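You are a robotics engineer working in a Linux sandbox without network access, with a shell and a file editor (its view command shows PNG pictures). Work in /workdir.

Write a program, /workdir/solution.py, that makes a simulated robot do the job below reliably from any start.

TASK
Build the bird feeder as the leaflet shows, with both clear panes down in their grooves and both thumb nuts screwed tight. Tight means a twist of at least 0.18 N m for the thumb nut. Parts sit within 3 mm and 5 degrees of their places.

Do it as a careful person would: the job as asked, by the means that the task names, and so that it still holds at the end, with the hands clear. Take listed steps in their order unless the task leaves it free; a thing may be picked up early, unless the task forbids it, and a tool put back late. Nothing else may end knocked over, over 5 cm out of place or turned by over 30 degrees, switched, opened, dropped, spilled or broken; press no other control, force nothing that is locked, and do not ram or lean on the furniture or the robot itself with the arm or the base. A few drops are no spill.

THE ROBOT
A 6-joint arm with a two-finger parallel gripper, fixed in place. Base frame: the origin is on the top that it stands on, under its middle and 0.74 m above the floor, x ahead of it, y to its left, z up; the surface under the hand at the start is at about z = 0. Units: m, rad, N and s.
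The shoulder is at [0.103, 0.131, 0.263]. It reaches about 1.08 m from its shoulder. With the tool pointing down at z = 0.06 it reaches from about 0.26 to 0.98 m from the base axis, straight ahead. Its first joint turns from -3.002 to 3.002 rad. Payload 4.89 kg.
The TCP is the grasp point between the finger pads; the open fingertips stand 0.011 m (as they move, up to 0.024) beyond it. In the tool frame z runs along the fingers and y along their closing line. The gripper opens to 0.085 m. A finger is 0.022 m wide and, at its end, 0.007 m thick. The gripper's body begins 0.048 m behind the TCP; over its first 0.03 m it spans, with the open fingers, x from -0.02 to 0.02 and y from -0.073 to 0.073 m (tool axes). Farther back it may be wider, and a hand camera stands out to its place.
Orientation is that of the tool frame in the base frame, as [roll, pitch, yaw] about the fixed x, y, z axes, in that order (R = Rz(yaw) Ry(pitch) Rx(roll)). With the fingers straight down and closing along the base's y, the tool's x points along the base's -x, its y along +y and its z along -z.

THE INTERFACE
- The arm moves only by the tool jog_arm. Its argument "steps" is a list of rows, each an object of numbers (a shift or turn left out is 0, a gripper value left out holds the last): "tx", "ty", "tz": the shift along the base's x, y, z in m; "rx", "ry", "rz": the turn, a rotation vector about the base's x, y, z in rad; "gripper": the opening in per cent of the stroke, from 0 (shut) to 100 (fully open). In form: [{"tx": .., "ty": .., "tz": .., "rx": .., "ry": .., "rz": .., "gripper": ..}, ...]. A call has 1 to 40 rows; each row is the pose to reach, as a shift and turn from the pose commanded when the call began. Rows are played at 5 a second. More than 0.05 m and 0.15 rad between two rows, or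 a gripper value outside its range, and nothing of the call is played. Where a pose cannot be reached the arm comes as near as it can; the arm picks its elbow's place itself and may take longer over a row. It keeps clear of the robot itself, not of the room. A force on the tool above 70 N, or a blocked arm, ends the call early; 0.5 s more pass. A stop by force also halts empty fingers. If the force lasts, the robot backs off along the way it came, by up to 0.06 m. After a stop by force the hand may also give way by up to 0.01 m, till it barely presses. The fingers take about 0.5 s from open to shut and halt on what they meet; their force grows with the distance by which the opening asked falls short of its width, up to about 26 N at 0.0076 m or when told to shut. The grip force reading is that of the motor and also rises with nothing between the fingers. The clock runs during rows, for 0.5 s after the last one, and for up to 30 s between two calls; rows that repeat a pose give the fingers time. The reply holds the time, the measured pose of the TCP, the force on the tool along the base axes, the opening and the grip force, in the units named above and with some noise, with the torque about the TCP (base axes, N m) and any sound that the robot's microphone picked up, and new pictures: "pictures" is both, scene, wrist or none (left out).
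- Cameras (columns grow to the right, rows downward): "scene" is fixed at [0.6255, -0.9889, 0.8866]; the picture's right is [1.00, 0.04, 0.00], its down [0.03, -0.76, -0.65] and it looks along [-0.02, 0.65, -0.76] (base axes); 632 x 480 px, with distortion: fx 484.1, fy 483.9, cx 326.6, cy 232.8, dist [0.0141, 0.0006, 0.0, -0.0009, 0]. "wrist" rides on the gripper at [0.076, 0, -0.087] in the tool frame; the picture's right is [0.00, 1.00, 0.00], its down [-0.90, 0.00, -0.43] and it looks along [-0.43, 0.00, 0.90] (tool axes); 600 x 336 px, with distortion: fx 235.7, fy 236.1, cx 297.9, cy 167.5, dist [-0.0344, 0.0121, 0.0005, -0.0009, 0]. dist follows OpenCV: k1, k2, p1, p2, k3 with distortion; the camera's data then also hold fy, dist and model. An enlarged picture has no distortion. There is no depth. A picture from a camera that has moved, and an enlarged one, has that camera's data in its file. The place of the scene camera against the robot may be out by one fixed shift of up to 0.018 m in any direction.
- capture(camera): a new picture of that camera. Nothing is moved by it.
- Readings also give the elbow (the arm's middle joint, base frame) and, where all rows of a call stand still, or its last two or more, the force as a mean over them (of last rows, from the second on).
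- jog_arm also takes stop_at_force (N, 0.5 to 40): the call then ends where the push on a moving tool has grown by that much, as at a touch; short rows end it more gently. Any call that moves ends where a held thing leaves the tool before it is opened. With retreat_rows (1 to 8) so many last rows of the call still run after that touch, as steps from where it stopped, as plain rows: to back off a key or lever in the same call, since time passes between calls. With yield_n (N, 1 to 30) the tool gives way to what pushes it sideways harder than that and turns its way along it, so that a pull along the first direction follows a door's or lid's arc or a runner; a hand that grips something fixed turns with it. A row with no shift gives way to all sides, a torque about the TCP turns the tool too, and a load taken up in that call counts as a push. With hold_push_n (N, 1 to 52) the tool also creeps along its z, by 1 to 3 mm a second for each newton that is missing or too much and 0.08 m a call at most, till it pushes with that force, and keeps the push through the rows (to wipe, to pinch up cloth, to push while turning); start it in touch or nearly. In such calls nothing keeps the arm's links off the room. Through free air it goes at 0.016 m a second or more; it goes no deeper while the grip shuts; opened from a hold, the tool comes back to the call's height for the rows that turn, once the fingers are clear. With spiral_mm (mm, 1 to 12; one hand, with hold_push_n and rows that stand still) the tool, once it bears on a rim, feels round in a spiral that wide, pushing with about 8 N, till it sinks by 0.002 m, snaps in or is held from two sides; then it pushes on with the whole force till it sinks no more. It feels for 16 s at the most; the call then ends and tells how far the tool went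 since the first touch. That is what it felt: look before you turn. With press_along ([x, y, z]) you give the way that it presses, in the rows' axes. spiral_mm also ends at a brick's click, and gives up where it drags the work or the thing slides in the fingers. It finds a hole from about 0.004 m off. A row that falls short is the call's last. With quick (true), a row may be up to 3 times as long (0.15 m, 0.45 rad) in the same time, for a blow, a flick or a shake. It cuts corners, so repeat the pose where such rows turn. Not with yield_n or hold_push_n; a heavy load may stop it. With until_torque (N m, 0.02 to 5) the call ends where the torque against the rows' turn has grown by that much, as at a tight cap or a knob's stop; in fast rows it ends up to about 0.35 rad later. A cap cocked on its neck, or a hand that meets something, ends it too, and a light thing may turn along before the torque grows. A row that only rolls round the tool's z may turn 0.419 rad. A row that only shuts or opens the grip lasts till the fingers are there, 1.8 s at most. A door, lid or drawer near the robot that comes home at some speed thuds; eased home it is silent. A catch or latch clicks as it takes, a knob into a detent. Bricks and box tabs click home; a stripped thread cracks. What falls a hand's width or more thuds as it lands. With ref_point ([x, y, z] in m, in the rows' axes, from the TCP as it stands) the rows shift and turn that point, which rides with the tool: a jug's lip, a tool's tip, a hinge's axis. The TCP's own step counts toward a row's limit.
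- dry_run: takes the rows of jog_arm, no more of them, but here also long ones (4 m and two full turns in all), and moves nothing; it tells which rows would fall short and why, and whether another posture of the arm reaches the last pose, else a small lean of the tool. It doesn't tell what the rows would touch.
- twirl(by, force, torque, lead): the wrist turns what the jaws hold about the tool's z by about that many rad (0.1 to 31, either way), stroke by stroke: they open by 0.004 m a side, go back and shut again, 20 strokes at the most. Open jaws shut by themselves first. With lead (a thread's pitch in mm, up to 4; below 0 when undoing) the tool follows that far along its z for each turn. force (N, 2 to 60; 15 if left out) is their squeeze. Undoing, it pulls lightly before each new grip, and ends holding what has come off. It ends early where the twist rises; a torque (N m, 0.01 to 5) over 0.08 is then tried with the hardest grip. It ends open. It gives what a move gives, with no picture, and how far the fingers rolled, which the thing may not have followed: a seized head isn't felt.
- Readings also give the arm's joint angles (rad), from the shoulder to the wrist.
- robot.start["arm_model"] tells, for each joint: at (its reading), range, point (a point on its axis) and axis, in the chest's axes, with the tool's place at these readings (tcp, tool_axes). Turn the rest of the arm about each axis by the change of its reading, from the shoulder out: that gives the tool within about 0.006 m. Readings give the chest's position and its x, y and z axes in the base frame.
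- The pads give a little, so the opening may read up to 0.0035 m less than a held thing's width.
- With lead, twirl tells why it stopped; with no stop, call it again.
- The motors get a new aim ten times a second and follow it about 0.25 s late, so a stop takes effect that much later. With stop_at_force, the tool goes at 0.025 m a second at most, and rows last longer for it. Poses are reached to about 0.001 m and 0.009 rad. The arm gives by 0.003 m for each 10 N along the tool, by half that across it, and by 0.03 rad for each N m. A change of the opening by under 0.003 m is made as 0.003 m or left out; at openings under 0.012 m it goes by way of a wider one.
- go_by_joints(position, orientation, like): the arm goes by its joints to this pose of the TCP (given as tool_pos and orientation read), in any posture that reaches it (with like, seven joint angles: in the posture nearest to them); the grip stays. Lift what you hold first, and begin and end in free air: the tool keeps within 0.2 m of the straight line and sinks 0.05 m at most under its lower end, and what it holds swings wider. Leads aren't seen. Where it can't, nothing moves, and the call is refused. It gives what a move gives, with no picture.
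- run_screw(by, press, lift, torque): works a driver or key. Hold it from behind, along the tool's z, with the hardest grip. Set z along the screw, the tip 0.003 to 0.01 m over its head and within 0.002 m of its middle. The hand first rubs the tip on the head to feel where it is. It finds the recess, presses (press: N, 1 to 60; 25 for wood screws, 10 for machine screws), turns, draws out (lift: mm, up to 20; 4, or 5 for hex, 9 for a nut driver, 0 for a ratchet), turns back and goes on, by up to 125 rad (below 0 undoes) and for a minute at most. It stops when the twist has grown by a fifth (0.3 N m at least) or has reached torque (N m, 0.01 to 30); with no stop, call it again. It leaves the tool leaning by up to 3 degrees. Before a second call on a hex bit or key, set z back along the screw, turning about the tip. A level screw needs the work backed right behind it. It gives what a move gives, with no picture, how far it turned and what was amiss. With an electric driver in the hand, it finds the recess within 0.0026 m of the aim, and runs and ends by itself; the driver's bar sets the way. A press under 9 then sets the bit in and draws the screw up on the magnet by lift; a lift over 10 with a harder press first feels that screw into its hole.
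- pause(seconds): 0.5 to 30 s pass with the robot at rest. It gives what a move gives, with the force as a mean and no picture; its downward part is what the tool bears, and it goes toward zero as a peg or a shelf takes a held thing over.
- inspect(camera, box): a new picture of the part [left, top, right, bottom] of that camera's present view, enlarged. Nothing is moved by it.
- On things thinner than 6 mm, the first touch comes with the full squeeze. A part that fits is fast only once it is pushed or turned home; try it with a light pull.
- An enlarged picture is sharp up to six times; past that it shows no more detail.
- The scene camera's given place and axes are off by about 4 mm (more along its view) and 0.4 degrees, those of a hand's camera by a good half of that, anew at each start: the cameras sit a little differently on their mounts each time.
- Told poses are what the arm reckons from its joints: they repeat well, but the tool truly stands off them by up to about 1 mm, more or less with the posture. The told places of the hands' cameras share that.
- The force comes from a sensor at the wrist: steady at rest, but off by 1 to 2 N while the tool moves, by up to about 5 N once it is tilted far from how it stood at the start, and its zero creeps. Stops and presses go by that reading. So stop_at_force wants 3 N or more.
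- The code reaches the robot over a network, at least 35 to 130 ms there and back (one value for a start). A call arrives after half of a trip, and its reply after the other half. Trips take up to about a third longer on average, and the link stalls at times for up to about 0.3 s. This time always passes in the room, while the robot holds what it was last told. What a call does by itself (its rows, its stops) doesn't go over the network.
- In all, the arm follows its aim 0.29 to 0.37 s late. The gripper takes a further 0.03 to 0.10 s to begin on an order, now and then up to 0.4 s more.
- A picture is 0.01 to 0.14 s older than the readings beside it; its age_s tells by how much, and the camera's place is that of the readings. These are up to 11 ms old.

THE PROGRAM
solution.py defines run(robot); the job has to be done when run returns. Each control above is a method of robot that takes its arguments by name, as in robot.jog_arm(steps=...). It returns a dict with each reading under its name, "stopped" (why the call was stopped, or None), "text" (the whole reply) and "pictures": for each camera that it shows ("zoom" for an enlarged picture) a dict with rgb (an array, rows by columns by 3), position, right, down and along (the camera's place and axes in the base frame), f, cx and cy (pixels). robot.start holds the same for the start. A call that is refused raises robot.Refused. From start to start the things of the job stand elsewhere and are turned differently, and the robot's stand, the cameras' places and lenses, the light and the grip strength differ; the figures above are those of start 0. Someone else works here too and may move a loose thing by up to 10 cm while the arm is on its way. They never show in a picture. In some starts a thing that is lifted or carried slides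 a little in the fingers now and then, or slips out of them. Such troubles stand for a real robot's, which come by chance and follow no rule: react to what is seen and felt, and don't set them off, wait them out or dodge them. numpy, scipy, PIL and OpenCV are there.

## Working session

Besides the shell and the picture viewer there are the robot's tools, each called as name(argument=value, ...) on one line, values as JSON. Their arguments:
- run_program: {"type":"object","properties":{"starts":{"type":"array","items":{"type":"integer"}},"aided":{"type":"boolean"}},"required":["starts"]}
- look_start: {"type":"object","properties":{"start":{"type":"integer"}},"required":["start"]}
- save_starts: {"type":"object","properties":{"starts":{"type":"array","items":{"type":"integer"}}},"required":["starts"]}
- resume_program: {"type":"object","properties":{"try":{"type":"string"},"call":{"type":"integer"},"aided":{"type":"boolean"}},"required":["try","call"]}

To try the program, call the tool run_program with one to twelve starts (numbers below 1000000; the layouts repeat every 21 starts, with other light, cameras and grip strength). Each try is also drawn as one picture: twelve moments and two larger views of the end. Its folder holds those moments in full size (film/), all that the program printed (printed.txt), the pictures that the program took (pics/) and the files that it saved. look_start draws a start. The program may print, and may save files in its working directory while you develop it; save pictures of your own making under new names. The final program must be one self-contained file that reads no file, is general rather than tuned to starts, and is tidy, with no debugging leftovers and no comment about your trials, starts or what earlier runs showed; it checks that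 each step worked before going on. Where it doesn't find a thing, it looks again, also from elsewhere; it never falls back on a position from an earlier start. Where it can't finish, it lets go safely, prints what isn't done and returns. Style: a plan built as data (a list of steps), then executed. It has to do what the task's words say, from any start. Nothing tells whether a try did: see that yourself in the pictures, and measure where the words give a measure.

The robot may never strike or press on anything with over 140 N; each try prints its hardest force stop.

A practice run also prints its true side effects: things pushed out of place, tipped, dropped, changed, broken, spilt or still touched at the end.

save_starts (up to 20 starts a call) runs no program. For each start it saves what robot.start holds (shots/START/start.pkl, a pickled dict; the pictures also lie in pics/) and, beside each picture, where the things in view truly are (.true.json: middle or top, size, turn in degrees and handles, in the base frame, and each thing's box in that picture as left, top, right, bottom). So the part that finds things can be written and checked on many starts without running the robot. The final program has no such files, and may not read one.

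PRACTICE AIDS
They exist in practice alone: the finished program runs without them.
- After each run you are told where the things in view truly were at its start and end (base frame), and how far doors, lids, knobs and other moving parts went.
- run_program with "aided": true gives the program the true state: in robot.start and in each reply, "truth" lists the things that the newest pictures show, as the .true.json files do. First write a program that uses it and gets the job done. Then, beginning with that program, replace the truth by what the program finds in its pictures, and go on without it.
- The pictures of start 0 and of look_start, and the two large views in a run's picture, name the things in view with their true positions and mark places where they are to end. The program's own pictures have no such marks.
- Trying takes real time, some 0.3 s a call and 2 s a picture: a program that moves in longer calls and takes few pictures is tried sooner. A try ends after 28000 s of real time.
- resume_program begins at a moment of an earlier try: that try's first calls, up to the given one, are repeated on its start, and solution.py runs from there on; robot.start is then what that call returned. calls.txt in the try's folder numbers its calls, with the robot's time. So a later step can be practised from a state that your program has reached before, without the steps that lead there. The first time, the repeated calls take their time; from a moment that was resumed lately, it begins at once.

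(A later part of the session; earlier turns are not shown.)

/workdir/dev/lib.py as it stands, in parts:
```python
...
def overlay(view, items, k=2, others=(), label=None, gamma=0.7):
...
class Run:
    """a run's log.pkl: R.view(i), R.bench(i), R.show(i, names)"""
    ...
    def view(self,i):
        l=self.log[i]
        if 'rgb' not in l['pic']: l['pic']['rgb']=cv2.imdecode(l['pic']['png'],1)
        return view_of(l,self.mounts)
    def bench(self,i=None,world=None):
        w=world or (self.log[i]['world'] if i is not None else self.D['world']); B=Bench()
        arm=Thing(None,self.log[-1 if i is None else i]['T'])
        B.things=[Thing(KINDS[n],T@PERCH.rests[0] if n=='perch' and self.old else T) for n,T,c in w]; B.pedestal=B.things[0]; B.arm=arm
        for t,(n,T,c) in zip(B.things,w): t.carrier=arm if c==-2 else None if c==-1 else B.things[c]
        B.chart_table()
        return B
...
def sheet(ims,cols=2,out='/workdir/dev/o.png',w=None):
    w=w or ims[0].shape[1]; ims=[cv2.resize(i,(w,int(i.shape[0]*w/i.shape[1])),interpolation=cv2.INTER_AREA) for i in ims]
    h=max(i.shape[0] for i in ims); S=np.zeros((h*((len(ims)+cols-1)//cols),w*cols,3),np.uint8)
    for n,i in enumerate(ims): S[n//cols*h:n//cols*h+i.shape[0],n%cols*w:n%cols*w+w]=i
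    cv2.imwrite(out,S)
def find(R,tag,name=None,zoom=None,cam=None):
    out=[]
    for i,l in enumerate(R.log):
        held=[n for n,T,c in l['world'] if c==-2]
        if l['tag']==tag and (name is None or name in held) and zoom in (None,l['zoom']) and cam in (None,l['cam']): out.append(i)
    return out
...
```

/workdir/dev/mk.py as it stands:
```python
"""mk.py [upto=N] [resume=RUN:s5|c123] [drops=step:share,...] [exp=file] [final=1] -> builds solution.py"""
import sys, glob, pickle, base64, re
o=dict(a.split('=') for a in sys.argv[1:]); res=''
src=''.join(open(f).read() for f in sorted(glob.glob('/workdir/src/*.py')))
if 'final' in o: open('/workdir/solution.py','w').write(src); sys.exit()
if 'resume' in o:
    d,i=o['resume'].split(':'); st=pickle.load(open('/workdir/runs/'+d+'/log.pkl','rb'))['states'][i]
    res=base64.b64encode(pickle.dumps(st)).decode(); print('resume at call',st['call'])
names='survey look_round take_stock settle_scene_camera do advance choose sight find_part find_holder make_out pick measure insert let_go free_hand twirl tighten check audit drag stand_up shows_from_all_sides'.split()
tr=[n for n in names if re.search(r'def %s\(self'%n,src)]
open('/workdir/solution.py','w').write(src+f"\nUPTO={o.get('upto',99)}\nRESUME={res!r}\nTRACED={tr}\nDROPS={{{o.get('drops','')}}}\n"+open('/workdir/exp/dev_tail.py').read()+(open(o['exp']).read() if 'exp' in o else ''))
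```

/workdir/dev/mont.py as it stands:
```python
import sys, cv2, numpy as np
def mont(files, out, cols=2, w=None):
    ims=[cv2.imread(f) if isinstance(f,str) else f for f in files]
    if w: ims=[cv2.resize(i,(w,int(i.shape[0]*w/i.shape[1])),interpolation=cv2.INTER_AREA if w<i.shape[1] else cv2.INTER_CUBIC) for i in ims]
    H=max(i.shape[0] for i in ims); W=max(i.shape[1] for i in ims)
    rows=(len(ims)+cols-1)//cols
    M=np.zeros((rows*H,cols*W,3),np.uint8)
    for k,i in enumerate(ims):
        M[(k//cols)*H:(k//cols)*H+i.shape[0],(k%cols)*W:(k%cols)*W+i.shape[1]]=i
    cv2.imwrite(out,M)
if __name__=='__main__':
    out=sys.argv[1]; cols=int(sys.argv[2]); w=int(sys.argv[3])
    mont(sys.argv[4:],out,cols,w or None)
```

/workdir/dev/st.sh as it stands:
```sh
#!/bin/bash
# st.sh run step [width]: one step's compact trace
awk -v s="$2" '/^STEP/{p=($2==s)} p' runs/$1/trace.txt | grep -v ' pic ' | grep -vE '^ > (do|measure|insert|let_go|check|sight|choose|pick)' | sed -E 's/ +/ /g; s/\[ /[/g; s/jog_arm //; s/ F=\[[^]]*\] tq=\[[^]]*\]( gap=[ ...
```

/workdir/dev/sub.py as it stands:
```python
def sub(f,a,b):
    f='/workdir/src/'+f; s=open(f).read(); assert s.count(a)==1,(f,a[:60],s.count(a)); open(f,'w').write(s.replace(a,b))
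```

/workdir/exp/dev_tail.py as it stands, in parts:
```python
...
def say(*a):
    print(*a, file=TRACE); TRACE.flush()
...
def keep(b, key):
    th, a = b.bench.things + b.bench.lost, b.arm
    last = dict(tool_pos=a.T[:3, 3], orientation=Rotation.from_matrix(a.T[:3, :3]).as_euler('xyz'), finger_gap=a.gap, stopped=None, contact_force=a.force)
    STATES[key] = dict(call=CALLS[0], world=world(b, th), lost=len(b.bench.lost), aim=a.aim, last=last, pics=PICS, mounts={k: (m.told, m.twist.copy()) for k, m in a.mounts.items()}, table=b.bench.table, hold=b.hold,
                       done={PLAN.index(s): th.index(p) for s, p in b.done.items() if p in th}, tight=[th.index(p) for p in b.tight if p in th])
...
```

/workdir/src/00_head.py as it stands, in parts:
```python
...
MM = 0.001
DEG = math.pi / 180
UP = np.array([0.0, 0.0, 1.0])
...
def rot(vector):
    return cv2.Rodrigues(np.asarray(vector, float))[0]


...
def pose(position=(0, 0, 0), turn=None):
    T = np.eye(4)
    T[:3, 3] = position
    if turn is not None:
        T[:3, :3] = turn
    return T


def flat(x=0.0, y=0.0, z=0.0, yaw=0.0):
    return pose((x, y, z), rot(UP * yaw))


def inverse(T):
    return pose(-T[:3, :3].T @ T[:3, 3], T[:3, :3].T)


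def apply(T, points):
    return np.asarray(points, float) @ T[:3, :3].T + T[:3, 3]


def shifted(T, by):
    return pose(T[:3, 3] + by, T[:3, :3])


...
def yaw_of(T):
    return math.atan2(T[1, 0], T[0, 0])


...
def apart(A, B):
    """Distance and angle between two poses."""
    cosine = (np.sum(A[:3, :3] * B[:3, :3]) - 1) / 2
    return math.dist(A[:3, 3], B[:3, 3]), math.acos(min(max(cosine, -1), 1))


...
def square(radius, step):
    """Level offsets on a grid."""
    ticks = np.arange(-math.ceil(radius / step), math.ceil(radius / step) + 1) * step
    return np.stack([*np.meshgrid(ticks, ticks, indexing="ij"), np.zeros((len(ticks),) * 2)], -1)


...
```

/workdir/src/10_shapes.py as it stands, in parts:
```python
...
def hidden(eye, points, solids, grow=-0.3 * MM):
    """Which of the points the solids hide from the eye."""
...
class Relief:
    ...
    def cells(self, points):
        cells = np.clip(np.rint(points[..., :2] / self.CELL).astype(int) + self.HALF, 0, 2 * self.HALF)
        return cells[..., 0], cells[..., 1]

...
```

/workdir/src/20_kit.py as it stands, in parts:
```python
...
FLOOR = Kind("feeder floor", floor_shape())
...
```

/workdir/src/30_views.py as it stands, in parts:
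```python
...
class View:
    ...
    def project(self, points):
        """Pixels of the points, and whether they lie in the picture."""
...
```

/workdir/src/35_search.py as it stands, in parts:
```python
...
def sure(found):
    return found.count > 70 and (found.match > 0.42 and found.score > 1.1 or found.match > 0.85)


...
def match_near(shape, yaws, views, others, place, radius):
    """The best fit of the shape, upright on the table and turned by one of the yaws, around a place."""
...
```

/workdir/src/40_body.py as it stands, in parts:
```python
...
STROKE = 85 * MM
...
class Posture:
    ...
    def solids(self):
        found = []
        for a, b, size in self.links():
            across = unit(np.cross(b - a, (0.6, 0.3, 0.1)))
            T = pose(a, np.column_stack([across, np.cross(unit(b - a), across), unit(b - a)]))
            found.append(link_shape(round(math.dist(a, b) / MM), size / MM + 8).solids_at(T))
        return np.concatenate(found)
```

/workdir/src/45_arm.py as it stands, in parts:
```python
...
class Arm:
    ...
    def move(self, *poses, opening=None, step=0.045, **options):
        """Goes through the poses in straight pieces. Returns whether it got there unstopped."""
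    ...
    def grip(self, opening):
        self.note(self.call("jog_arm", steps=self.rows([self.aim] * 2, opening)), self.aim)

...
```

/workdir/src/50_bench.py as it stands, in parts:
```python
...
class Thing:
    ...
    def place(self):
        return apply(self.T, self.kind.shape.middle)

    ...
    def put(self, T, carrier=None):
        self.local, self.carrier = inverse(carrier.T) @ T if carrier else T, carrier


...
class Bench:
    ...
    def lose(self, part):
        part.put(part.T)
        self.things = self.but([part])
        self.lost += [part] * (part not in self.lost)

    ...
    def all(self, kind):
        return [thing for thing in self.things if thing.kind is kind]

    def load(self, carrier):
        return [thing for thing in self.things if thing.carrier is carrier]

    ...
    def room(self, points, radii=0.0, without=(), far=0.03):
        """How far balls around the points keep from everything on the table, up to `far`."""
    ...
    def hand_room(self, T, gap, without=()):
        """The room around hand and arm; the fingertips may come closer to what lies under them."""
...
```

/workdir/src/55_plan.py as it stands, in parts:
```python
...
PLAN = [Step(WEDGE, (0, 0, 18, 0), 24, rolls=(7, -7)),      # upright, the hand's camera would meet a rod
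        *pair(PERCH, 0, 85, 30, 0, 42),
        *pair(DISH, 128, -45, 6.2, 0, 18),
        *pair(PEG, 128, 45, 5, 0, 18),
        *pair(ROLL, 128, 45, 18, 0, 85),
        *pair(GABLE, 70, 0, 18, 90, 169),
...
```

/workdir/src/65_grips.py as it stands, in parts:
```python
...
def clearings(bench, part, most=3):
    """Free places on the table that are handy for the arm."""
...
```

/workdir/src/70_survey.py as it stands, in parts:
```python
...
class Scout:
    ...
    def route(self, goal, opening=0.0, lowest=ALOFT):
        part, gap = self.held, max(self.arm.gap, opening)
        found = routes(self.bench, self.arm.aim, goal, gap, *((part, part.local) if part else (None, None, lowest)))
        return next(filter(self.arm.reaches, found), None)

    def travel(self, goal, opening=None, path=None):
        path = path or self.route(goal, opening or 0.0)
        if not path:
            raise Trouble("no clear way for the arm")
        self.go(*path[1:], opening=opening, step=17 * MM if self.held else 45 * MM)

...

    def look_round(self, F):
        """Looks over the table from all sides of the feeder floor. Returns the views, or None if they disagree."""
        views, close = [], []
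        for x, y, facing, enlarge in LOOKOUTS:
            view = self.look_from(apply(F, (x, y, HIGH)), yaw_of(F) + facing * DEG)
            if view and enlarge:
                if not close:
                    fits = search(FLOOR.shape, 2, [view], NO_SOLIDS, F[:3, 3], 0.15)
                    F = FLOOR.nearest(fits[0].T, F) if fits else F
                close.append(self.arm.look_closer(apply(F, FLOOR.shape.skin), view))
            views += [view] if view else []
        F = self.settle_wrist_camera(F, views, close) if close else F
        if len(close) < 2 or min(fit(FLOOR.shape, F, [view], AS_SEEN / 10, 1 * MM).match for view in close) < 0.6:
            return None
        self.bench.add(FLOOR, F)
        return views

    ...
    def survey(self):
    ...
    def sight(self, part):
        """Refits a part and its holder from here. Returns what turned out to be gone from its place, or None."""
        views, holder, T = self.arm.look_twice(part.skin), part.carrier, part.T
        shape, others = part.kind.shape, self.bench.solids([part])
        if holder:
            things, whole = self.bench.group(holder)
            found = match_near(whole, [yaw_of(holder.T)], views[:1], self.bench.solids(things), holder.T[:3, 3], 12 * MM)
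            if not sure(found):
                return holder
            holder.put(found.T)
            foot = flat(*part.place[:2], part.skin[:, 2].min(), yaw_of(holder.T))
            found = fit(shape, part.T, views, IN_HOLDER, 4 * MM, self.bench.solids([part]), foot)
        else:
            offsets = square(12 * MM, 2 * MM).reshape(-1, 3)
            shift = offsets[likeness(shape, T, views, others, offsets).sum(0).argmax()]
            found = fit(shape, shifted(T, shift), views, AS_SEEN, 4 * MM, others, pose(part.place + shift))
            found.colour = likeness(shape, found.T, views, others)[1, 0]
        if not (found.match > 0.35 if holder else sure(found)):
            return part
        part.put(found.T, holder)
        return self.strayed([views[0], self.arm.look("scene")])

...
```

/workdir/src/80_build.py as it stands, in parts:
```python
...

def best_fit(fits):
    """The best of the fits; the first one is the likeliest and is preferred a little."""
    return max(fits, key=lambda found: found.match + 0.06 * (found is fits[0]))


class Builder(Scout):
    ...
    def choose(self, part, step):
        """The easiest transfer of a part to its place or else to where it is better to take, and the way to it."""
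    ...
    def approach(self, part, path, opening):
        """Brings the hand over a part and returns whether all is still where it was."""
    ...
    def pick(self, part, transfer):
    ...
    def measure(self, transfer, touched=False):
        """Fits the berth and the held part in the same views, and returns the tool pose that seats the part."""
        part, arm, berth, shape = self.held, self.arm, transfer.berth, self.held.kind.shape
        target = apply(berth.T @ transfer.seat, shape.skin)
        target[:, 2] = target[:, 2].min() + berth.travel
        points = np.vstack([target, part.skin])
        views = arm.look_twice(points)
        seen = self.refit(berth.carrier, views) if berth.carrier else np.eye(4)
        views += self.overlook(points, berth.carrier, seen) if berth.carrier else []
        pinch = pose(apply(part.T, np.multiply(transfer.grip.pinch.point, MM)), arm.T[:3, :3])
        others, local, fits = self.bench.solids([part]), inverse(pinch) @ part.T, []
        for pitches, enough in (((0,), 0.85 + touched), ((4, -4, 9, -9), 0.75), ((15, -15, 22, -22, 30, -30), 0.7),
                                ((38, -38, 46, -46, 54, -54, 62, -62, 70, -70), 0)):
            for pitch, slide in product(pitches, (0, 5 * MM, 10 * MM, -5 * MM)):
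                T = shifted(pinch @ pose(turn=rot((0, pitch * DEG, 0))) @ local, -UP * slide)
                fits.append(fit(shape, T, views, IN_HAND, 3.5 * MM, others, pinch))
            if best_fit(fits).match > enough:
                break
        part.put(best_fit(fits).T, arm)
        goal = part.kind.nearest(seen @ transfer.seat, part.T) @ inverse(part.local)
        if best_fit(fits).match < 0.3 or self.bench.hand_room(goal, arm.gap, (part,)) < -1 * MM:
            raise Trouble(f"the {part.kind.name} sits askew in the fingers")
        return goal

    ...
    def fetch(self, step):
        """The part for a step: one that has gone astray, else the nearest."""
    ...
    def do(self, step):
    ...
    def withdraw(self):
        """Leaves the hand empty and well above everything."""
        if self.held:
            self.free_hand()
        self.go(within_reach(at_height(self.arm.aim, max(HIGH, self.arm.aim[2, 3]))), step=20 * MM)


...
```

```bash
cd /workdir; dev/st.sh 021_start23 14 230 | head -40; dev/st.sh 021_start25 15 230 | head -24
```

```text
STEP 14 washer call 366
 > advance washer washer c366
 < choose cost 0.0 pinch (0, 0, 6.5) lean 0 open 38 berth feeder floor
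 #369 n=13 d=[195.1 46.1 -144.2] at [732.3 -249.6 48.2] gap=38.5 g=0 
 fit[sight] washer m=0.95 n=164 moved [-1.9 -0.6 0.3] [-0.0, -0.0, -0.0]
 sure? 0.95+0.93 at [731.8 -250.5 0.3]
 #373 n=2 d=[0. -0.7 0.4] at [731.6 -250.4 49. ] gap=38.5 g=0 
 #374 n=7 stop_a=6 d=[0. 0. -22.5] at [731.7 -250.6 26.3] gap=38.5 g=0 
 #375 n=2 d=[0. 0. 0.] at [731.7 -250.6 26.5] F=[0.1 -0.4 0.9] gap=18.7 g=32 
 #377 n=25 d=[-142.2 -91.8 182.7] at [590. -342.3 208.5] F=[1. -0.2 0.4] gap=18.7 g=32 
 fit[refit] feeder floor m=0.66 n=181 moved [-0.4 -0.8 -0.3] [-0.06, 0.01, 0.14]
 fit[measure] washer m=0.63 n=72 moved [0.3 -0.2 -0.9] [0.01, 0.48, -0.0]
 #381 n=4 stop_a=8 d=[5.3 -5.3 -2.2] at [595.4 -347.3 207.1] F=[0.5 -0.4 0.7] gap=18.7 g=32 
 #382 n=20 stop_a=6 d=[-0. -0. -32.6] at [595.7 -348.3 193.2] F=[0.4 -0.4 1. ] gap=20.9 g=32 STOP row 12 (touch)
 #383 n=12 stop_a=6 d=[-0.7 0.7 -6. ] at [595.7 -348.3 192.7] F=[1.8 -1.2 0. ] gap=22.0 g=32 STOP row 7 (touch)
 fit[refit] feeder floor m=0.66 n=206 moved [0.4 -0.5 -0.1] [0.0, 0.01, -0.66]
 fit[measure] washer m=0.53 n=137 moved [-0.7 0.1 3.6] [-0.02, 0.29, -0.0]
 ! measure: the washer sits askew in the fingers
 > advance washer washer c386
 > free_hand 
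 #387 n=38 stop_a=6 d=[0. 0. -187.8] at [595.4 -348. 186.9] F=[1.3 -0.7 0.2] gap=22.0 g=32 STOP row 3 (touch)
 #388 n=2 d=[0. 0. 0.] at [594.7 -347.7 187.5] gap=33.8 g=0 
 > advance washer washer c388
 > find_part washer 
 #390 n=7 d=[-63.7 41.6 43.6] at [530.9 -306. 231.2] gap=85.3 g=0 
 #394 n=21 d=[54.5 -102.2 -0.4] at [585.2 -408.8 231.1] gap=85.3 g=0 
 #398 n=24 d=[42.4 63.2 -20.7] at [627.9 -344.7 210.7] gap=85.3 g=0 
 #399 n=14 d=[19.2 34.6 20.3] at [647.2 -310.7 230.8] gap=85.3 g=0 
 > make_out washer 
 fit[best_of] washer m=0.91 n=554 moved [-0.7 1.4 0.8] [-1.22, -0.07, -0.0]
 fit[best_of] washer m=0.31 n=259 moved [-0. 2.5 0.6] [-1.24, -0.43, 0.0]
 fit[best_of] washer m=0.59 n=117 moved [1.4 -2.5 3. ] [1.84, -0.31, 0.0]
 fit[best_of] washer m=0.59 n=115 moved [-3.5 -0.5 0.6] [3.56, -1.9, -0.0]
 fit[best_of] washer m=0.46 n=139 moved [1.1 0.6 -2.4] [0.29, -2.86, 0.0]
 fit[best_of] washer m=0.38 n=127 moved [-0.6 -1.8 -0.5] [-1.28, 2.75, -0.0]
 fit[best_of] washer m=0.35 n=133 moved [0.1 0.5 -1.3] [1.55, -1.43, -0.0]
 fit[best_of] washer m=0.58 n=108 moved [0.6 0.3 -0. ] [1.19, 1.15, 0.0]
 fit[best_of] washer m=0.45 n=138 moved [0.5 -0.1 -3.2] [-1.52, 2.05, 0.0]
 fit[best_of] washer m=0.55 n=117 moved [1.9 -1.5 2. ] [2.82, -1.06, -0.0]
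 fit[best_of] washer m=0.91 n=552 moved [-0. -0. -0.] [-0.07, 0.0, -0.0]
STEP 15 washer call 395
 > advance washer washer c395
 < choose cost 0.0 pinch (0, 0, 6.5) lean 0 open 38 berth feeder floor
 #398 n=13 d=[67.5 -223.4 -153.3] at [638.8 -561.4 48.3] gap=37.6 g=0 
 fit[sight] washer m=0.97 n=166 moved [-0.3 0.2 0.3] [0.0, 0.0, 0.0]
 sure? 0.97+0.98 at [638.5 -561.2 0.3]
 #402 n=2 d=[-0.3 0.2 0.3] at [638.8 -561.4 48.5] gap=37.6 g=0 
 #403 n=7 stop_a=6 d=[0. 0. -22.5] at [638.8 -560.9 26.1] gap=37.6 g=0 
 #404 n=2 d=[0. 0. 0.] at [638.8 -560.9 26.3] F=[0. 0.3 2. ] gap=19.6 g=24 
 #406 n=38 d=[-173.8 269.8 166. ] at [464.7 -291. 192.5] F=[0.2 0.7 0.4] gap=19.6 g=24 
 #407 n=8 d=[15.4 59. 16.7] at [480.5 -231.9 208.9] F=[-0.4 -0.1 0.7] gap=19.6 g=24 
 fit[refit] feeder floor m=0.74 n=351 moved [-0.2 0.3 0.1] [-0.05, 0.03, 0.02]
 fit[measure] washer m=0.75 n=108 moved [-0.2 -0.4 0.6] [0.02, 0.78, -0.0]
 #411 n=5 stop_a=8 d=[7. -7.6 -6.7] at [487.8 -239.9 202.3] F=[0.5 -0.7 0.8] gap=19.6 g=23 
 #412 n=20 stop_a=6 d=[-0.1 0. -32.5] at [487.8 -240.8 186.9] F=[0.8 -1.2 1. ] gap=21.6 g=23 STOP row 13 (touch)
 #413 n=12 stop_a=6 d=[-0.7 1. -6. ] at [487.8 -240.8 186.8] F=[0.8 -1.5 1.1] gap=21.6 g=24 STOP row 7 (touch)
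 fit[refit] feeder floor m=0.79 n=133 moved [0.4 -0.5 -0.1] [-0.0, -0.01, -0.21]
 fit[measure] washer m=0.89 n=130 moved [-0.3 -0.1 3.3] [0.03, -0.07, 0.0]
 ! measure: the washer sits askew in the fingers
 > advance washer washer c416
 > free_hand 
 #417 n=38 stop_a=6 d=[0. 0. -186.8] at [487.8 -240.8 186.8] F=[0.5 -0.9 1.4] gap=21.6 g=24 STOP row 3 (touch)
 #418 n=2 d=[0. 0. 0.] at [487.3 -240.1 186.8] gap=34.0 g=0 
 > advance washer washer c418
```

```bash
cd /workdir; awk '/^STEP 15/,/^STEP 16/' runs/021_start25/trace.txt | grep -E "fit\[measure| pic " | cut -c1-100 | sed -n 4,30p; python3 - <<'E'
import re,glob
for f in sorted(glob.glob('/workdir/runs/021_*/trace.txt')):
    t=open(f).read()
    for s in t.split('STEP ')[1:]:
        for k,m in enumerate(s.split('> measure')[1:]):
            m=re.split(r'\n > ',m)[0]
            v=[(float(a),int(b)) for a,b in re.findall(r'fit\[measure\] .*? m=(\S+) n=(\d+)',m)]
            if not v: continue
            i=max(range(len(v)),key=lambda i:v[i][0]+.06*(i==0))
            if i: print(f.split('/')[3][4:],s.split(' call')[0],'#%d'%k,'first',v[0],'pitch0 best',max(v[:4]),'chosen',i,v[i],'of',len(v))
E
```

```text
   #408 pic 169 wrist 
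   #409 pic 170 wrist zoom
   #410 pic 171 scene zoom
   fit[measure] washer m=0.75 n=108 moved [-0.2 -0.4  0.6] [0.02, 0.78, -0.0]
   fit[measure] washer m=0.50 n=111 moved [-1.3  0.1 -0.3] [0.03, -0.68, 0.0]
   fit[measure] washer m=0.53 n=122 moved [ 0.  -0.3  2.1] [-0.08, -0.5, 0.0]
   fit[measure] washer m=0.57 n=104 moved [-1.3 -0.2 -2.2] [0.02, 0.04, 0.0]
   fit[measure] washer m=0.73 n=108 moved [ 0.1 -0.4  0.5] [0.03, -2.16, 0.0]
   fit[measure] washer m=0.45 n=116 moved [-1.5 -0.2 -0.8] [-0.02, -0.67, -0.0]
   fit[measure] washer m=0.51 n=120 moved [-0.5 -0.2  2. ] [-0.02, -1.08, -0.0]
   fit[measure] washer m=0.61 n=105 moved [-1.7 -0.8 -1.7] [0.04, -1.15, 0.01]
   fit[measure] washer m=0.74 n=108 moved [-0.5 -0.5  0.7] [0.0, 3.95, -0.01]
   fit[measure] washer m=0.50 n=109 moved [-1.1 -0.   0.6] [0.02, -0.91, 0.0]
   fit[measure] washer m=0.50 n=123 moved [ 1.1 -0.   1.4] [0.0, -1.03, 0.0]
   fit[measure] washer m=0.50 n=103 moved [-1.1 -0.1 -2.2] [0.04, 1.32, -0.0]
   fit[measure] washer m=0.67 n=108 moved [ 0.4 -0.2  0.5] [-0.02, -3.69, 0.01]
   fit[measure] washer m=0.47 n=116 moved [ 2.6 -0.4  1.1] [-0.08, -2.99, -0.0]
   fit[measure] washer m=0.43 n=121 moved [-0.5  0.3  0.3] [0.05, -0.56, 0.01]
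   fit[measure] washer m=0.56 n=103 moved [ 0.   0.  -3.2] [0.01, -1.84, 0.0]
   fit[measure] washer m=0.56 n=108 moved [-0.1 -0.5 -0.5] [0.0, 0.84, -0.0]
   fit[measure] washer m=0.62 n=109 moved [ 1.6 -0.1  2.8] [0.01, -1.23, 0.0]
   fit[measure] washer m=0.53 n=121 moved [1.6 0.3 1.3] [0.08, -0.07, -0.01]
   fit[measure] washer m=0.48 n=98 moved [-1.3 -0.2 -0.6] [0.01, 1.09, -0.0]
   fit[measure] washer m=0.49 n=105 moved [-0.4  0.3  0.9] [0.03, -2.09, 0.0]
   fit[measure] washer m=0.45 n=117 moved [ 1.  -0.2  0.8] [0.03, -1.88, -0.0]
   fit[measure] washer m=0.41 n=133 moved [-2.   0.  -1.1] [0.0, 3.45, -0.0]
   fit[measure] washer m=0.51 n=102 moved [-0.2 -0.  -1.7] [0.03, -0.61, 0.0]
start23 4 water dish #0 first (0.5, 176) pitch0 best (0.74, 174) chosen 25 (0.75, 228) of 44
start23 14 washer #0 first (0.63, 72) pitch0 best (0.65, 72) chosen 33 (0.75, 78) of 44
start23 14 washer #1 first (0.53, 137) pitch0 best (0.73, 160) chosen 11 (0.77, 160) of 20
start23 15 washer #0 first (0.63, 96) pitch0 best (0.63, 96) chosen 40 (0.71, 129) of 44
start23 15 washer #1 first (0.74, 160) pitch0 best (0.79, 160) chosen 28 (0.92, 134) of 44
start24 4 water dish #0 first (0.54, 314) pitch0 best (0.59, 359) chosen 24 (0.66, 308) of 84
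start24 4 water dish #1 first (0.69, 290) pitch0 best (0.69, 290) chosen 12 (0.83, 306) of 20
start24 9 gable #0 first (0.59, 606) pitch0 best (0.9, 619) chosen 1 (0.9, 619) of 4
start25 15 washer #0 first (0.75, 108) pitch0 best (0.75, 108) chosen 40 (0.83, 128) of 44
start27 7 suet roll #0 first (0.55, 432) pitch0 best (0.92, 443) chosen 1 (0.92, 443) of 4
start27 14 washer #0 first (0.6, 98) pitch0 best (0.6, 98) chosen 40 (0.75, 114) of 44
start27 15 washer #0 first (0.67, 84) pitch0 best (0.67, 84) chosen 40 (0.86, 108) of 44
start34 8 suet roll #0 first (0.79, 268) pitch0 best (0.79, 268) chosen 4 (0.86, 272) of 20
start38 14 washer #0 first (0.63, 84) pitch0 best (0.65, 87) chosen 48 (0.77, 115) of 84
start39 4 water dish #0 first (0.84, 299) pitch0 best (0.84, 299) chosen 19 (0.9, 294) of 20
start39 8 suet roll #1 first (0.71, 256) pitch0 best (0.71, 256) chosen 4 (0.79, 218) of 20
start39 15 washer #0 first (0.67, 123) pitch0 best (0.69, 126) chosen 17 (0.75, 126) of 20
```

```bash
cd /workdir; cat > dev/t18.py <<'E'
exec(open('/workdir/dev/lib.py').read())
ims=[]
for name,kind in (('021_start25','washer'),('021_start27','washer'),('021_start23','water dish'),('021_start24','water dish')):
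    R=Run(name); idx=[i for i in find(R,'measure',kind,zoom=True,cam='wrist')]
    i=idx[1] if name!='021_start24' else idx[1]
    v=R.view(i); B=R.bench(i); p=B.load(B.arm)[0]
    px=v.project(p.place[None])[0][0]; r=int(v.focal[0]*p.kind.shape.radius*1.7/math.dist(p.place,v.eye))
    def crop(im,k): 
        x0,y0=max(int((px[0]-r*1.3)*k),0),max(int((px[1]-r)*k),0); return cv2.resize(im[y0:y0+int(2*r*k),x0:x0+int(2.6*r*k)],(520,400))
    ims+=[crop(overlay(v,[],3,gamma=.5),3),crop(overlay(v,[(p.kind.shape,p.T)],3,B.solids([p]),gamma=.5),3)]
sheet(ims,4,w=400)
E
python3 dev/t18.py
```

```text
(no output)
```

View /workdir/dev/o.png

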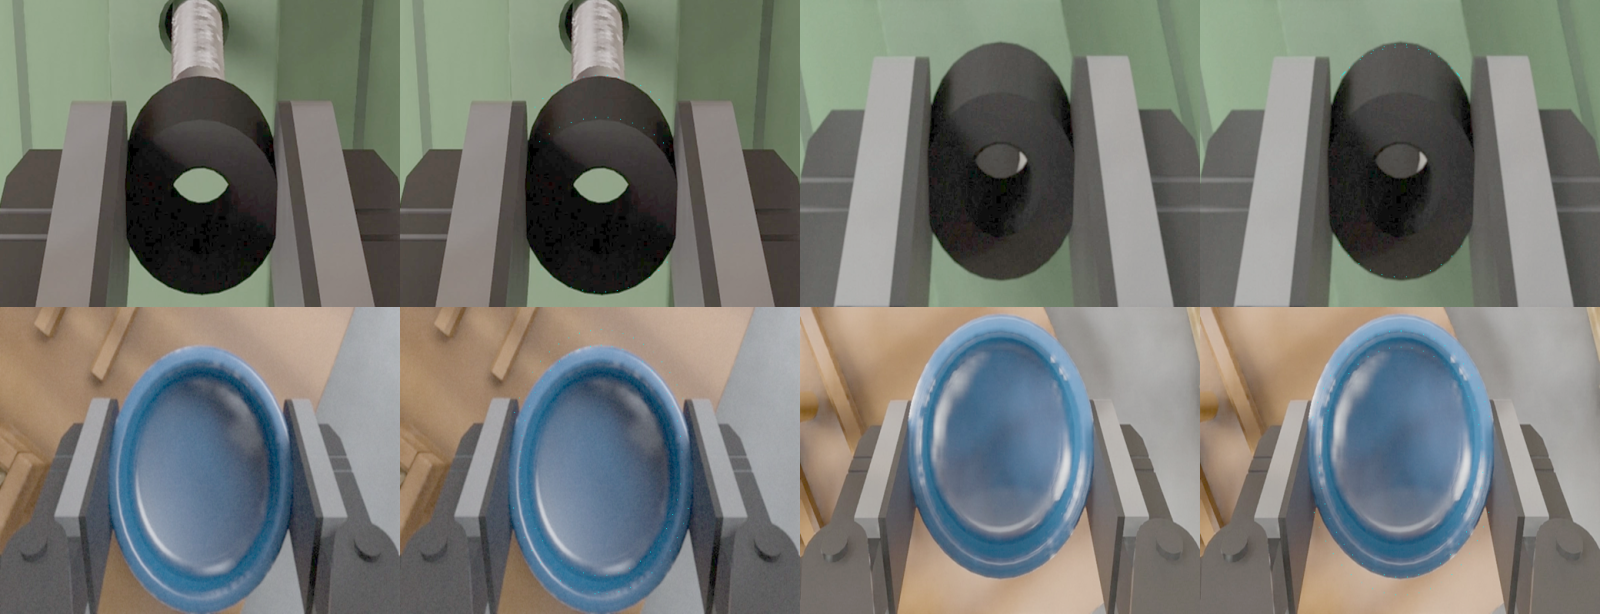

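```bash
cd /workdir; python3 - <<'E'
exec(open('/workdir/dev/sub.py').read())
sub('80_build.py','''def best_fit(fits):
    """The best of the fits; the first one is the likeliest and is preferred a little."""
    return max(fits, key=lambda found: found.match + 0.06 * (found is fits[0]))
''','''def best_fit(fits, doubt=0.3):
    """The best of the fits. The first one is the likeliest, and those turned away from it are doubted."""
    return max(fits, key=lambda found: found.match + 0.06 * (found is fits[0])
               - doubt * min(apart(found.T, fits[0].T)[1] / (25 * DEG), 1))
''')
sub('80_build.py','''            if best_fit(fits).match > enough:
                break
        part.put(best_fit(fits).T, arm)
''','''            best = best_fit(fits, 0.22 if touched else 0.32)
            if best.match > enough:
                break
        part.put(best.T, arm)
''')
sub('80_build.py','if best_fit(fits).match < 0.3 or','if best.match < 0.3 or')
sub('35_search.py','''    return found.count > 70 and (found.match > 0.42 and found.score > 1.1 or found.match > 0.85)''',
'''    """Whether a fit shows the thing: by edges and colour together, or by many edges alone."""
    return found.count > 70 and (found.match > 0.42 and found.score > 1.1
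                                 or found.match > 0.5 + 4 / math.sqrt(found.count))''')
sub('70_survey.py','''            found = match_near(whole, [yaw_of(holder.T)], views[:1], self.bench.solids(things), holder.T[:3, 3], 12 * MM)
''','''            found = max((match_near(whole, [yaw_of(holder.T)], views[:1], self.bench.solids(things), holder.T[:3, 3],
                                    radius) for radius in (0, 12 * MM)), key=lambda found: found.score)
''')
E
cat > exp/x_flat.py <<'E'
def lay(b,part,step,rng):
    """dev: lays a gable or pane flat at a clearing"""
    arm=b.arm
    for _ in range(3):
        t,path=b.choose(part,step)
        if b.approach(part,path,t.pick.opening): break
    b.pick(part,t); places=list(clearings(b.bench,part,2)); place=places[rng.integers(len(places))]
    for _ in range(60):
        T=flat(*place,rng.uniform(0,6.3))@pose((0,.03,.006),rot((28*DEG,0,0))); H=T@inverse(part.local)
        if b.bench.hand_room(H,STROKE,(part,))>.01 and b.bench.room(apply(T,part.kind.shape.skin),0.0,(part,))>.01 and b.route(shifted(H,UP*.01)): break
    b.travel(shifted(H,UP*.01)); arm.move(shifted(H,-UP*.005),step=2*MM,stop_at_force=4)
    b.bench.lose(part); arm.grip(STROKE); arm.move(shifted(arm.aim,-arm.aim[:3,2]*.08)); say('LAID',part.kind.name)
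def experiment(b):
    rng=np.random.default_rng(int(b.arm.overview.rgb.sum())); b.survey(); keep(b,'surveyed')
    for k in (9,10,11):
        try:
            if k!=10: lay(b,b.fetch(PLAN[k]),PLAN[k],rng)
            b.do(PLAN[k])
        except Trouble as e: print('Stopped',k,e); say('STOPPED',e)
    keep(b,'end'); b.withdraw()
E
python3 dev/mk.py exp=exp/x_flat.py
```

```text
(no output)
```

run_program(starts=[22,26,33,35], aided=true)

```text
start 22: the program ran to its end; ended at 75 s after 38 calls; force stops 0; side effects: bt gable1 is still touched; picture: runs/023_start22/film.png
truly, at the start (base frame, m): feeder floor middle [0.556, -0.264, 0.085], turned -46.0 degrees; gable middle [0.381, -0.084, 0.061], turned -158.0 degrees; hopper pane middle [0.299, -0.118, 0.044], turned -68.0 degrees; perch middle [0.429, -0.451, 0.02], turned -34.0 degrees; suet peg middle [0.634, -0.572, 0.045], turned -14.0 degrees; suet roll middle [0.763, -0.684, 0.023], turned -32.0 degrees; water dish middle [0.235, -0.182, 0.017], turned -32.0 degrees; sealing washer middle [0.641, -0.698, 0.005], turned -20.0 degrees; gable middle [0.434, -0.063, 0.061], turned -158.0 degrees; hopper pane middle [0.336, -0.103, 0.044], turned -68.0 degrees; perch middle [0.454, -0.415, 0.02], turned -34.0 degrees; suet peg middle [0.645, -0.526, 0.045], turned -14.0 degrees; suet roll middle [0.514, -0.547, 0.023], turned -48.0 degrees; water dish middle [0.178, -0.249, 0.017], turned -83.0 degrees; sealing washer middle [0.313, -0.411, 0.005], turned 94.0 degrees; seed wedge middle [0.28, -0.331, 0.013], turned -75.0 degrees
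truly, at the end (base frame, m): feeder floor middle [0.556, -0.264, 0.085], turned -46.0 degrees; gable middle [0.381, -0.084, 0.061], turned -158.0 degrees; hopper pane middle [0.299, -0.118, 0.044], turned -68.0 degrees; perch middle [0.429, -0.451, 0.02], turned -34.0 degrees; suet peg middle [0.634, -0.572, 0.045], turned -14.0 degrees; suet roll middle [0.763, -0.684, 0.023], turned -32.0 degrees; water dish middle [0.235, -0.182, 0.017], turned -32.0 degrees; sealing washer middle [0.641, -0.698, 0.005], turned -20.0 degrees; gable middle [0.434, -0.062, 0.061], turned -158.0 degrees; hopper pane middle [0.336, -0.103, 0.044], turned -68.0 degrees; perch middle [0.454, -0.415, 0.02], turned -34.0 degrees; suet peg middle [0.645, -0.526, 0.045], turned -14.0 degrees; suet roll middle [0.514, -0.547, 0.023], turned -48.0 degrees; water dish middle [0.178, -0.249, 0.017], turned -83.0 degrees; sealing washer middle [0.313, -0.411, 0.005], turned 94.0 degrees; seed wedge middle [0.28, -0.331, 0.013], turned -75.0 degrees
FAILED ValueError('high <= 0')

start 26: the program ran to its end; ended at 70 s after 37 calls; force stops 0; side effects: bt gable0 is still touched; picture: runs/023_start26/film.png
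truly, at the start (base frame, m): feeder floor middle [0.268, 0.533, 0.085], turned 56.0 degrees; gable middle [0.069, 0.337, 0.061], turned -38.0 degrees; hopper pane middle [0.138, 0.282, 0.044], turned 52.0 degrees; perch middle [0.483, 0.404, 0.02], turned 47.0 degrees; suet peg middle [0.578, 0.504, 0.045], turned 39.0 degrees; suet roll middle [0.704, 0.769, 0.023], turned 143.0 degrees; water dish middle [0.239, 0.21, 0.017], turned -11.0 degrees; sealing washer middle [0.518, 0.614, 0.005], turned 57.0 degrees; gable middle [0.024, 0.372, 0.061], turned -38.0 degrees; hopper pane middle [0.107, 0.306, 0.044], turned 52.0 degrees; perch middle [0.451, 0.434, 0.02], turned 47.0 degrees; suet peg middle [0.548, 0.542, 0.045], turned 39.0 degrees; suet roll middle [0.684, 0.628, 0.023], turned 101.0 degrees; water dish middle [0.332, 0.243, 0.017], turned 176.0 degrees; sealing washer middle [0.74, 0.693, 0.005], turned 122.0 degrees; seed wedge middle [0.301, 0.325, 0.013], turned 45.0 degrees
truly, at the end (base frame, m): feeder floor middle [0.268, 0.533, 0.085], turned 56.0 degrees; gable middle [0.069, 0.337, 0.061], turned -38.0 degrees; hopper pane middle [0.138, 0.282, 0.044], turned 52.0 degrees; perch middle [0.483, 0.404, 0.02], turned 47.0 degrees; suet peg middle [0.578, 0.504, 0.045], turned 39.0 degrees; suet roll middle [0.704, 0.769, 0.023], turned 143.0 degrees; water dish middle [0.239, 0.21, 0.017], turned -11.0 degrees; sealing washer middle [0.518, 0.614, 0.005], turned 57.0 degrees; gable middle [0.024, 0.372, 0.061], turned -38.0 degrees; hopper pane middle [0.107, 0.306, 0.044], turned 52.0 degrees; perch middle [0.451, 0.434, 0.02], turned 47.0 degrees; suet peg middle [0.548, 0.542, 0.045], turned 39.0 degrees; suet roll middle [0.684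, 0.628, 0.023], turned 101.0 degrees; water dish middle [0.332, 0.243, 0.017], turned 176.0 degrees; sealing washer middle [0.74, 0.693, 0.005], turned 122.0 degrees; seed wedge middle [0.301, 0.325, 0.013], turned 45.0 degrees
FAILED ValueError('high <= 0')

start 33: the program ran to its end; ended at 71 s after 38 calls; force stops 0; side effects: bt gable1 is still touched; picture: runs/023_start33/film.png
truly, at the start (base frame, m): feeder floor middle [0.62, 0.002, 0.085], turned -12.0 degrees; gable middle [0.364, 0.022, 0.061], turned -103.0 degrees; hopper pane middle [0.343, -0.064, 0.044], turned -13.0 degrees; perch middle [0.617, -0.213, 0.02], turned 6.0 degrees; suet peg middle [0.749, -0.218, 0.045], turned -7.0 degrees; suet roll middle [1.072, -0.192, 0.023], turned -119.0 degrees; water dish middle [0.452, -0.255, 0.017], turned -168.0 degrees; sealing washer middle [0.629, -0.271, 0.005], turned -110.0 degrees; gable middle [0.377, 0.077, 0.061], turned -103.0 degrees; hopper pane middle [0.352, -0.025, 0.044], turned -13.0 degrees; perch middle [0.613, -0.169, 0.02], turned 6.0 degrees; suet peg middle [0.755, -0.17, 0.045], turned -7.0 degrees; suet roll middle [0.823, -0.241, 0.023], turned -116.0 degrees; water dish middle [0.17, -0.071, 0.017], turned 37.0 degrees; sealing washer middle [0.873, -0.144, 0.005], turned 166.0 degrees; seed wedge middle [0.454, -0.172, 0.013], turned 7.0 degrees
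truly, at the end (base frame, m): feeder floor middle [0.62, 0.002, 0.085], turned -12.0 degrees; gable middle [0.364, 0.022, 0.061], turned -103.0 degrees; hopper pane middle [0.343, -0.066, 0.044], turned -13.0 degrees; perch middle [0.617, -0.213, 0.02], turned 6.0 degrees; suet peg middle [0.749, -0.218, 0.045], turned -7.0 degrees; suet roll middle [1.072, -0.192, 0.023], turned -119.0 degrees; water dish middle [0.452, -0.255, 0.017], turned -168.0 degrees; sealing washer middle [0.629, -0.271, 0.005], turned -110.0 degrees; gable middle [0.376, 0.077, 0.061], turned -103.0 degrees; hopper pane middle [0.352, -0.027, 0.044], turned -13.0 degrees; perch middle [0.613, -0.169, 0.02], turned 6.0 degrees; suet peg middle [0.755, -0.17, 0.045], turned -7.0 degrees; suet roll middle [0.823, -0.241, 0.023], turned -116.0 degrees; water dish middle [0.17, -0.071, 0.017], turned 37.0 degrees; sealing washer middle [0.873, -0.144, 0.005], turned 166.0 degrees; seed wedge middle [0.454, -0.172, 0.013], turned 7.0 degrees
FAILED ValueError('high <= 0')

start 35: the program ran to its end; ended at 70 s after 37 calls; force stops 0; side effects: bt gable0 is still touched; picture: runs/023_start35/film.png
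truly, at the start (base frame, m): feeder floor middle [0.443, -0.357, 0.085], turned -46.0 degrees; gable middle [0.282, -0.15, 0.061], turned -131.0 degrees; hopper pane middle [0.224, -0.217, 0.044], turned -41.0 degrees; perch middle [0.339, -0.515, 0.02], turned -44.0 degrees; suet peg middle [0.424, -0.61, 0.045], turned -39.0 degrees; suet roll middle [0.649, -0.687, 0.023], turned -12.0 degrees; water dish middle [0.16, -0.262, 0.017], turned -109.0 degrees; sealing washer middle [0.613, -0.63, 0.005], turned -134.0 degrees; gable middle [0.319, -0.107, 0.061], turned -131.0 degrees; hopper pane middle [0.25, -0.187, 0.044], turned -41.0 degrees; perch middle [0.37, -0.483, 0.02], turned -44.0 degrees; suet peg middle [0.454, -0.572, 0.045], turned -39.0 degrees; suet roll middle [0.676, -0.805, 0.023], turned -73.0 degrees; water dish middle [0.326, -0.006, 0.017], turned -123.0 degrees; sealing washer middle [0.483, -0.64, 0.005], turned -40.0 degrees; seed wedge middle [0.244, -0.398, 0.013], turned -52.0 degrees
truly, at the end (base frame, m): feeder floor middle [0.443, -0.357, 0.085], turned -46.0 degrees; gable middle [0.281, -0.15, 0.061], turned -130.0 degrees; hopper pane middle [0.224, -0.217, 0.044], turned -41.0 degrees; perch middle [0.339, -0.515, 0.02], turned -44.0 degrees; suet peg middle [0.424, -0.61, 0.045], turned -39.0 degrees; suet roll middle [0.649, -0.687, 0.023], turned -12.0 degrees; water dish middle [0.16, -0.262, 0.017], turned -109.0 degrees; sealing washer middle [0.613, -0.63, 0.005], turned -134.0 degrees; gable middle [0.319, -0.107, 0.061], turned -131.0 degrees; hopper pane middle [0.25, -0.187, 0.044], turned -41.0 degrees; perch middle [0.37, -0.483, 0.02], turned -44.0 degrees; suet peg middle [0.454, -0.572, 0.045],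 turned -39.0 degrees; suet roll middle [0.676, -0.805, 0.023], turned -73.0 degrees; water dish middle [0.326, -0.006, 0.017], turned -123.0 degrees; sealing washer middle [0.483, -0.64, 0.005], turned -40.0 degrees; seed wedge middle [0.244, -0.398, 0.013], turned -52.0 degrees
FAILED ValueError('high <= 0')
```

```bash
cd /workdir; cat > dev/t19.py <<'E'
exec(open('/workdir/dev/lib.py').read())
ims=[]
for name in sys.argv[1:]:
    R=Run(name); i0=[i for i,l in enumerate(R.log) if l['tag'] in('look_round','survey')]; B=R.bench(i0[-1]+1); F=B.all(FLOOR)[0].T
    g=square(1.0,.004); P=apply(F,g.reshape(-1,3)); acc=[]
    for i in i0:
        if R.log[i]['zoom']: continue
        v=R.view(i); s=v.project(P)[1]; s[s]=~hidden(v.eye,P[s],v.screens,.005); c=v.rgb[v.cells(P)].astype(float); c[~s]=np.nan; acc.append(c)
    im=np.nan_to_num(np.nanmedian(acc,0)).reshape(*g.shape).astype(np.uint8).transpose(1,0,2)[::-1,:,::-1].copy()
    px=lambda Q:np.rint((apply(inverse(F),Q)[:,:2]*[1,-1]+1)/.004).astype(np.int32)
    cv2.polylines(im,[px(np.c_[B.table[:,0]/1000,np.zeros(len(B.table))])],True,(0,255,255))
    for t in B.things: cv2.polylines(im,[cv2.convexHull(px(t.skin))],True,(0,0,255))
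    cv2.putText(im,name,(5,15),0,.5,(255,255,255)); ims.append(im[90:410])
sheet(ims,3)
E
python3 -W ignore dev/t19.py 021_start21 021_start24 021_start27 021_start29 021_start30 021_start33 021_start34 021_start38 021_start39 023_start22 023_start26 023_start35
```

```text
(no output)
```

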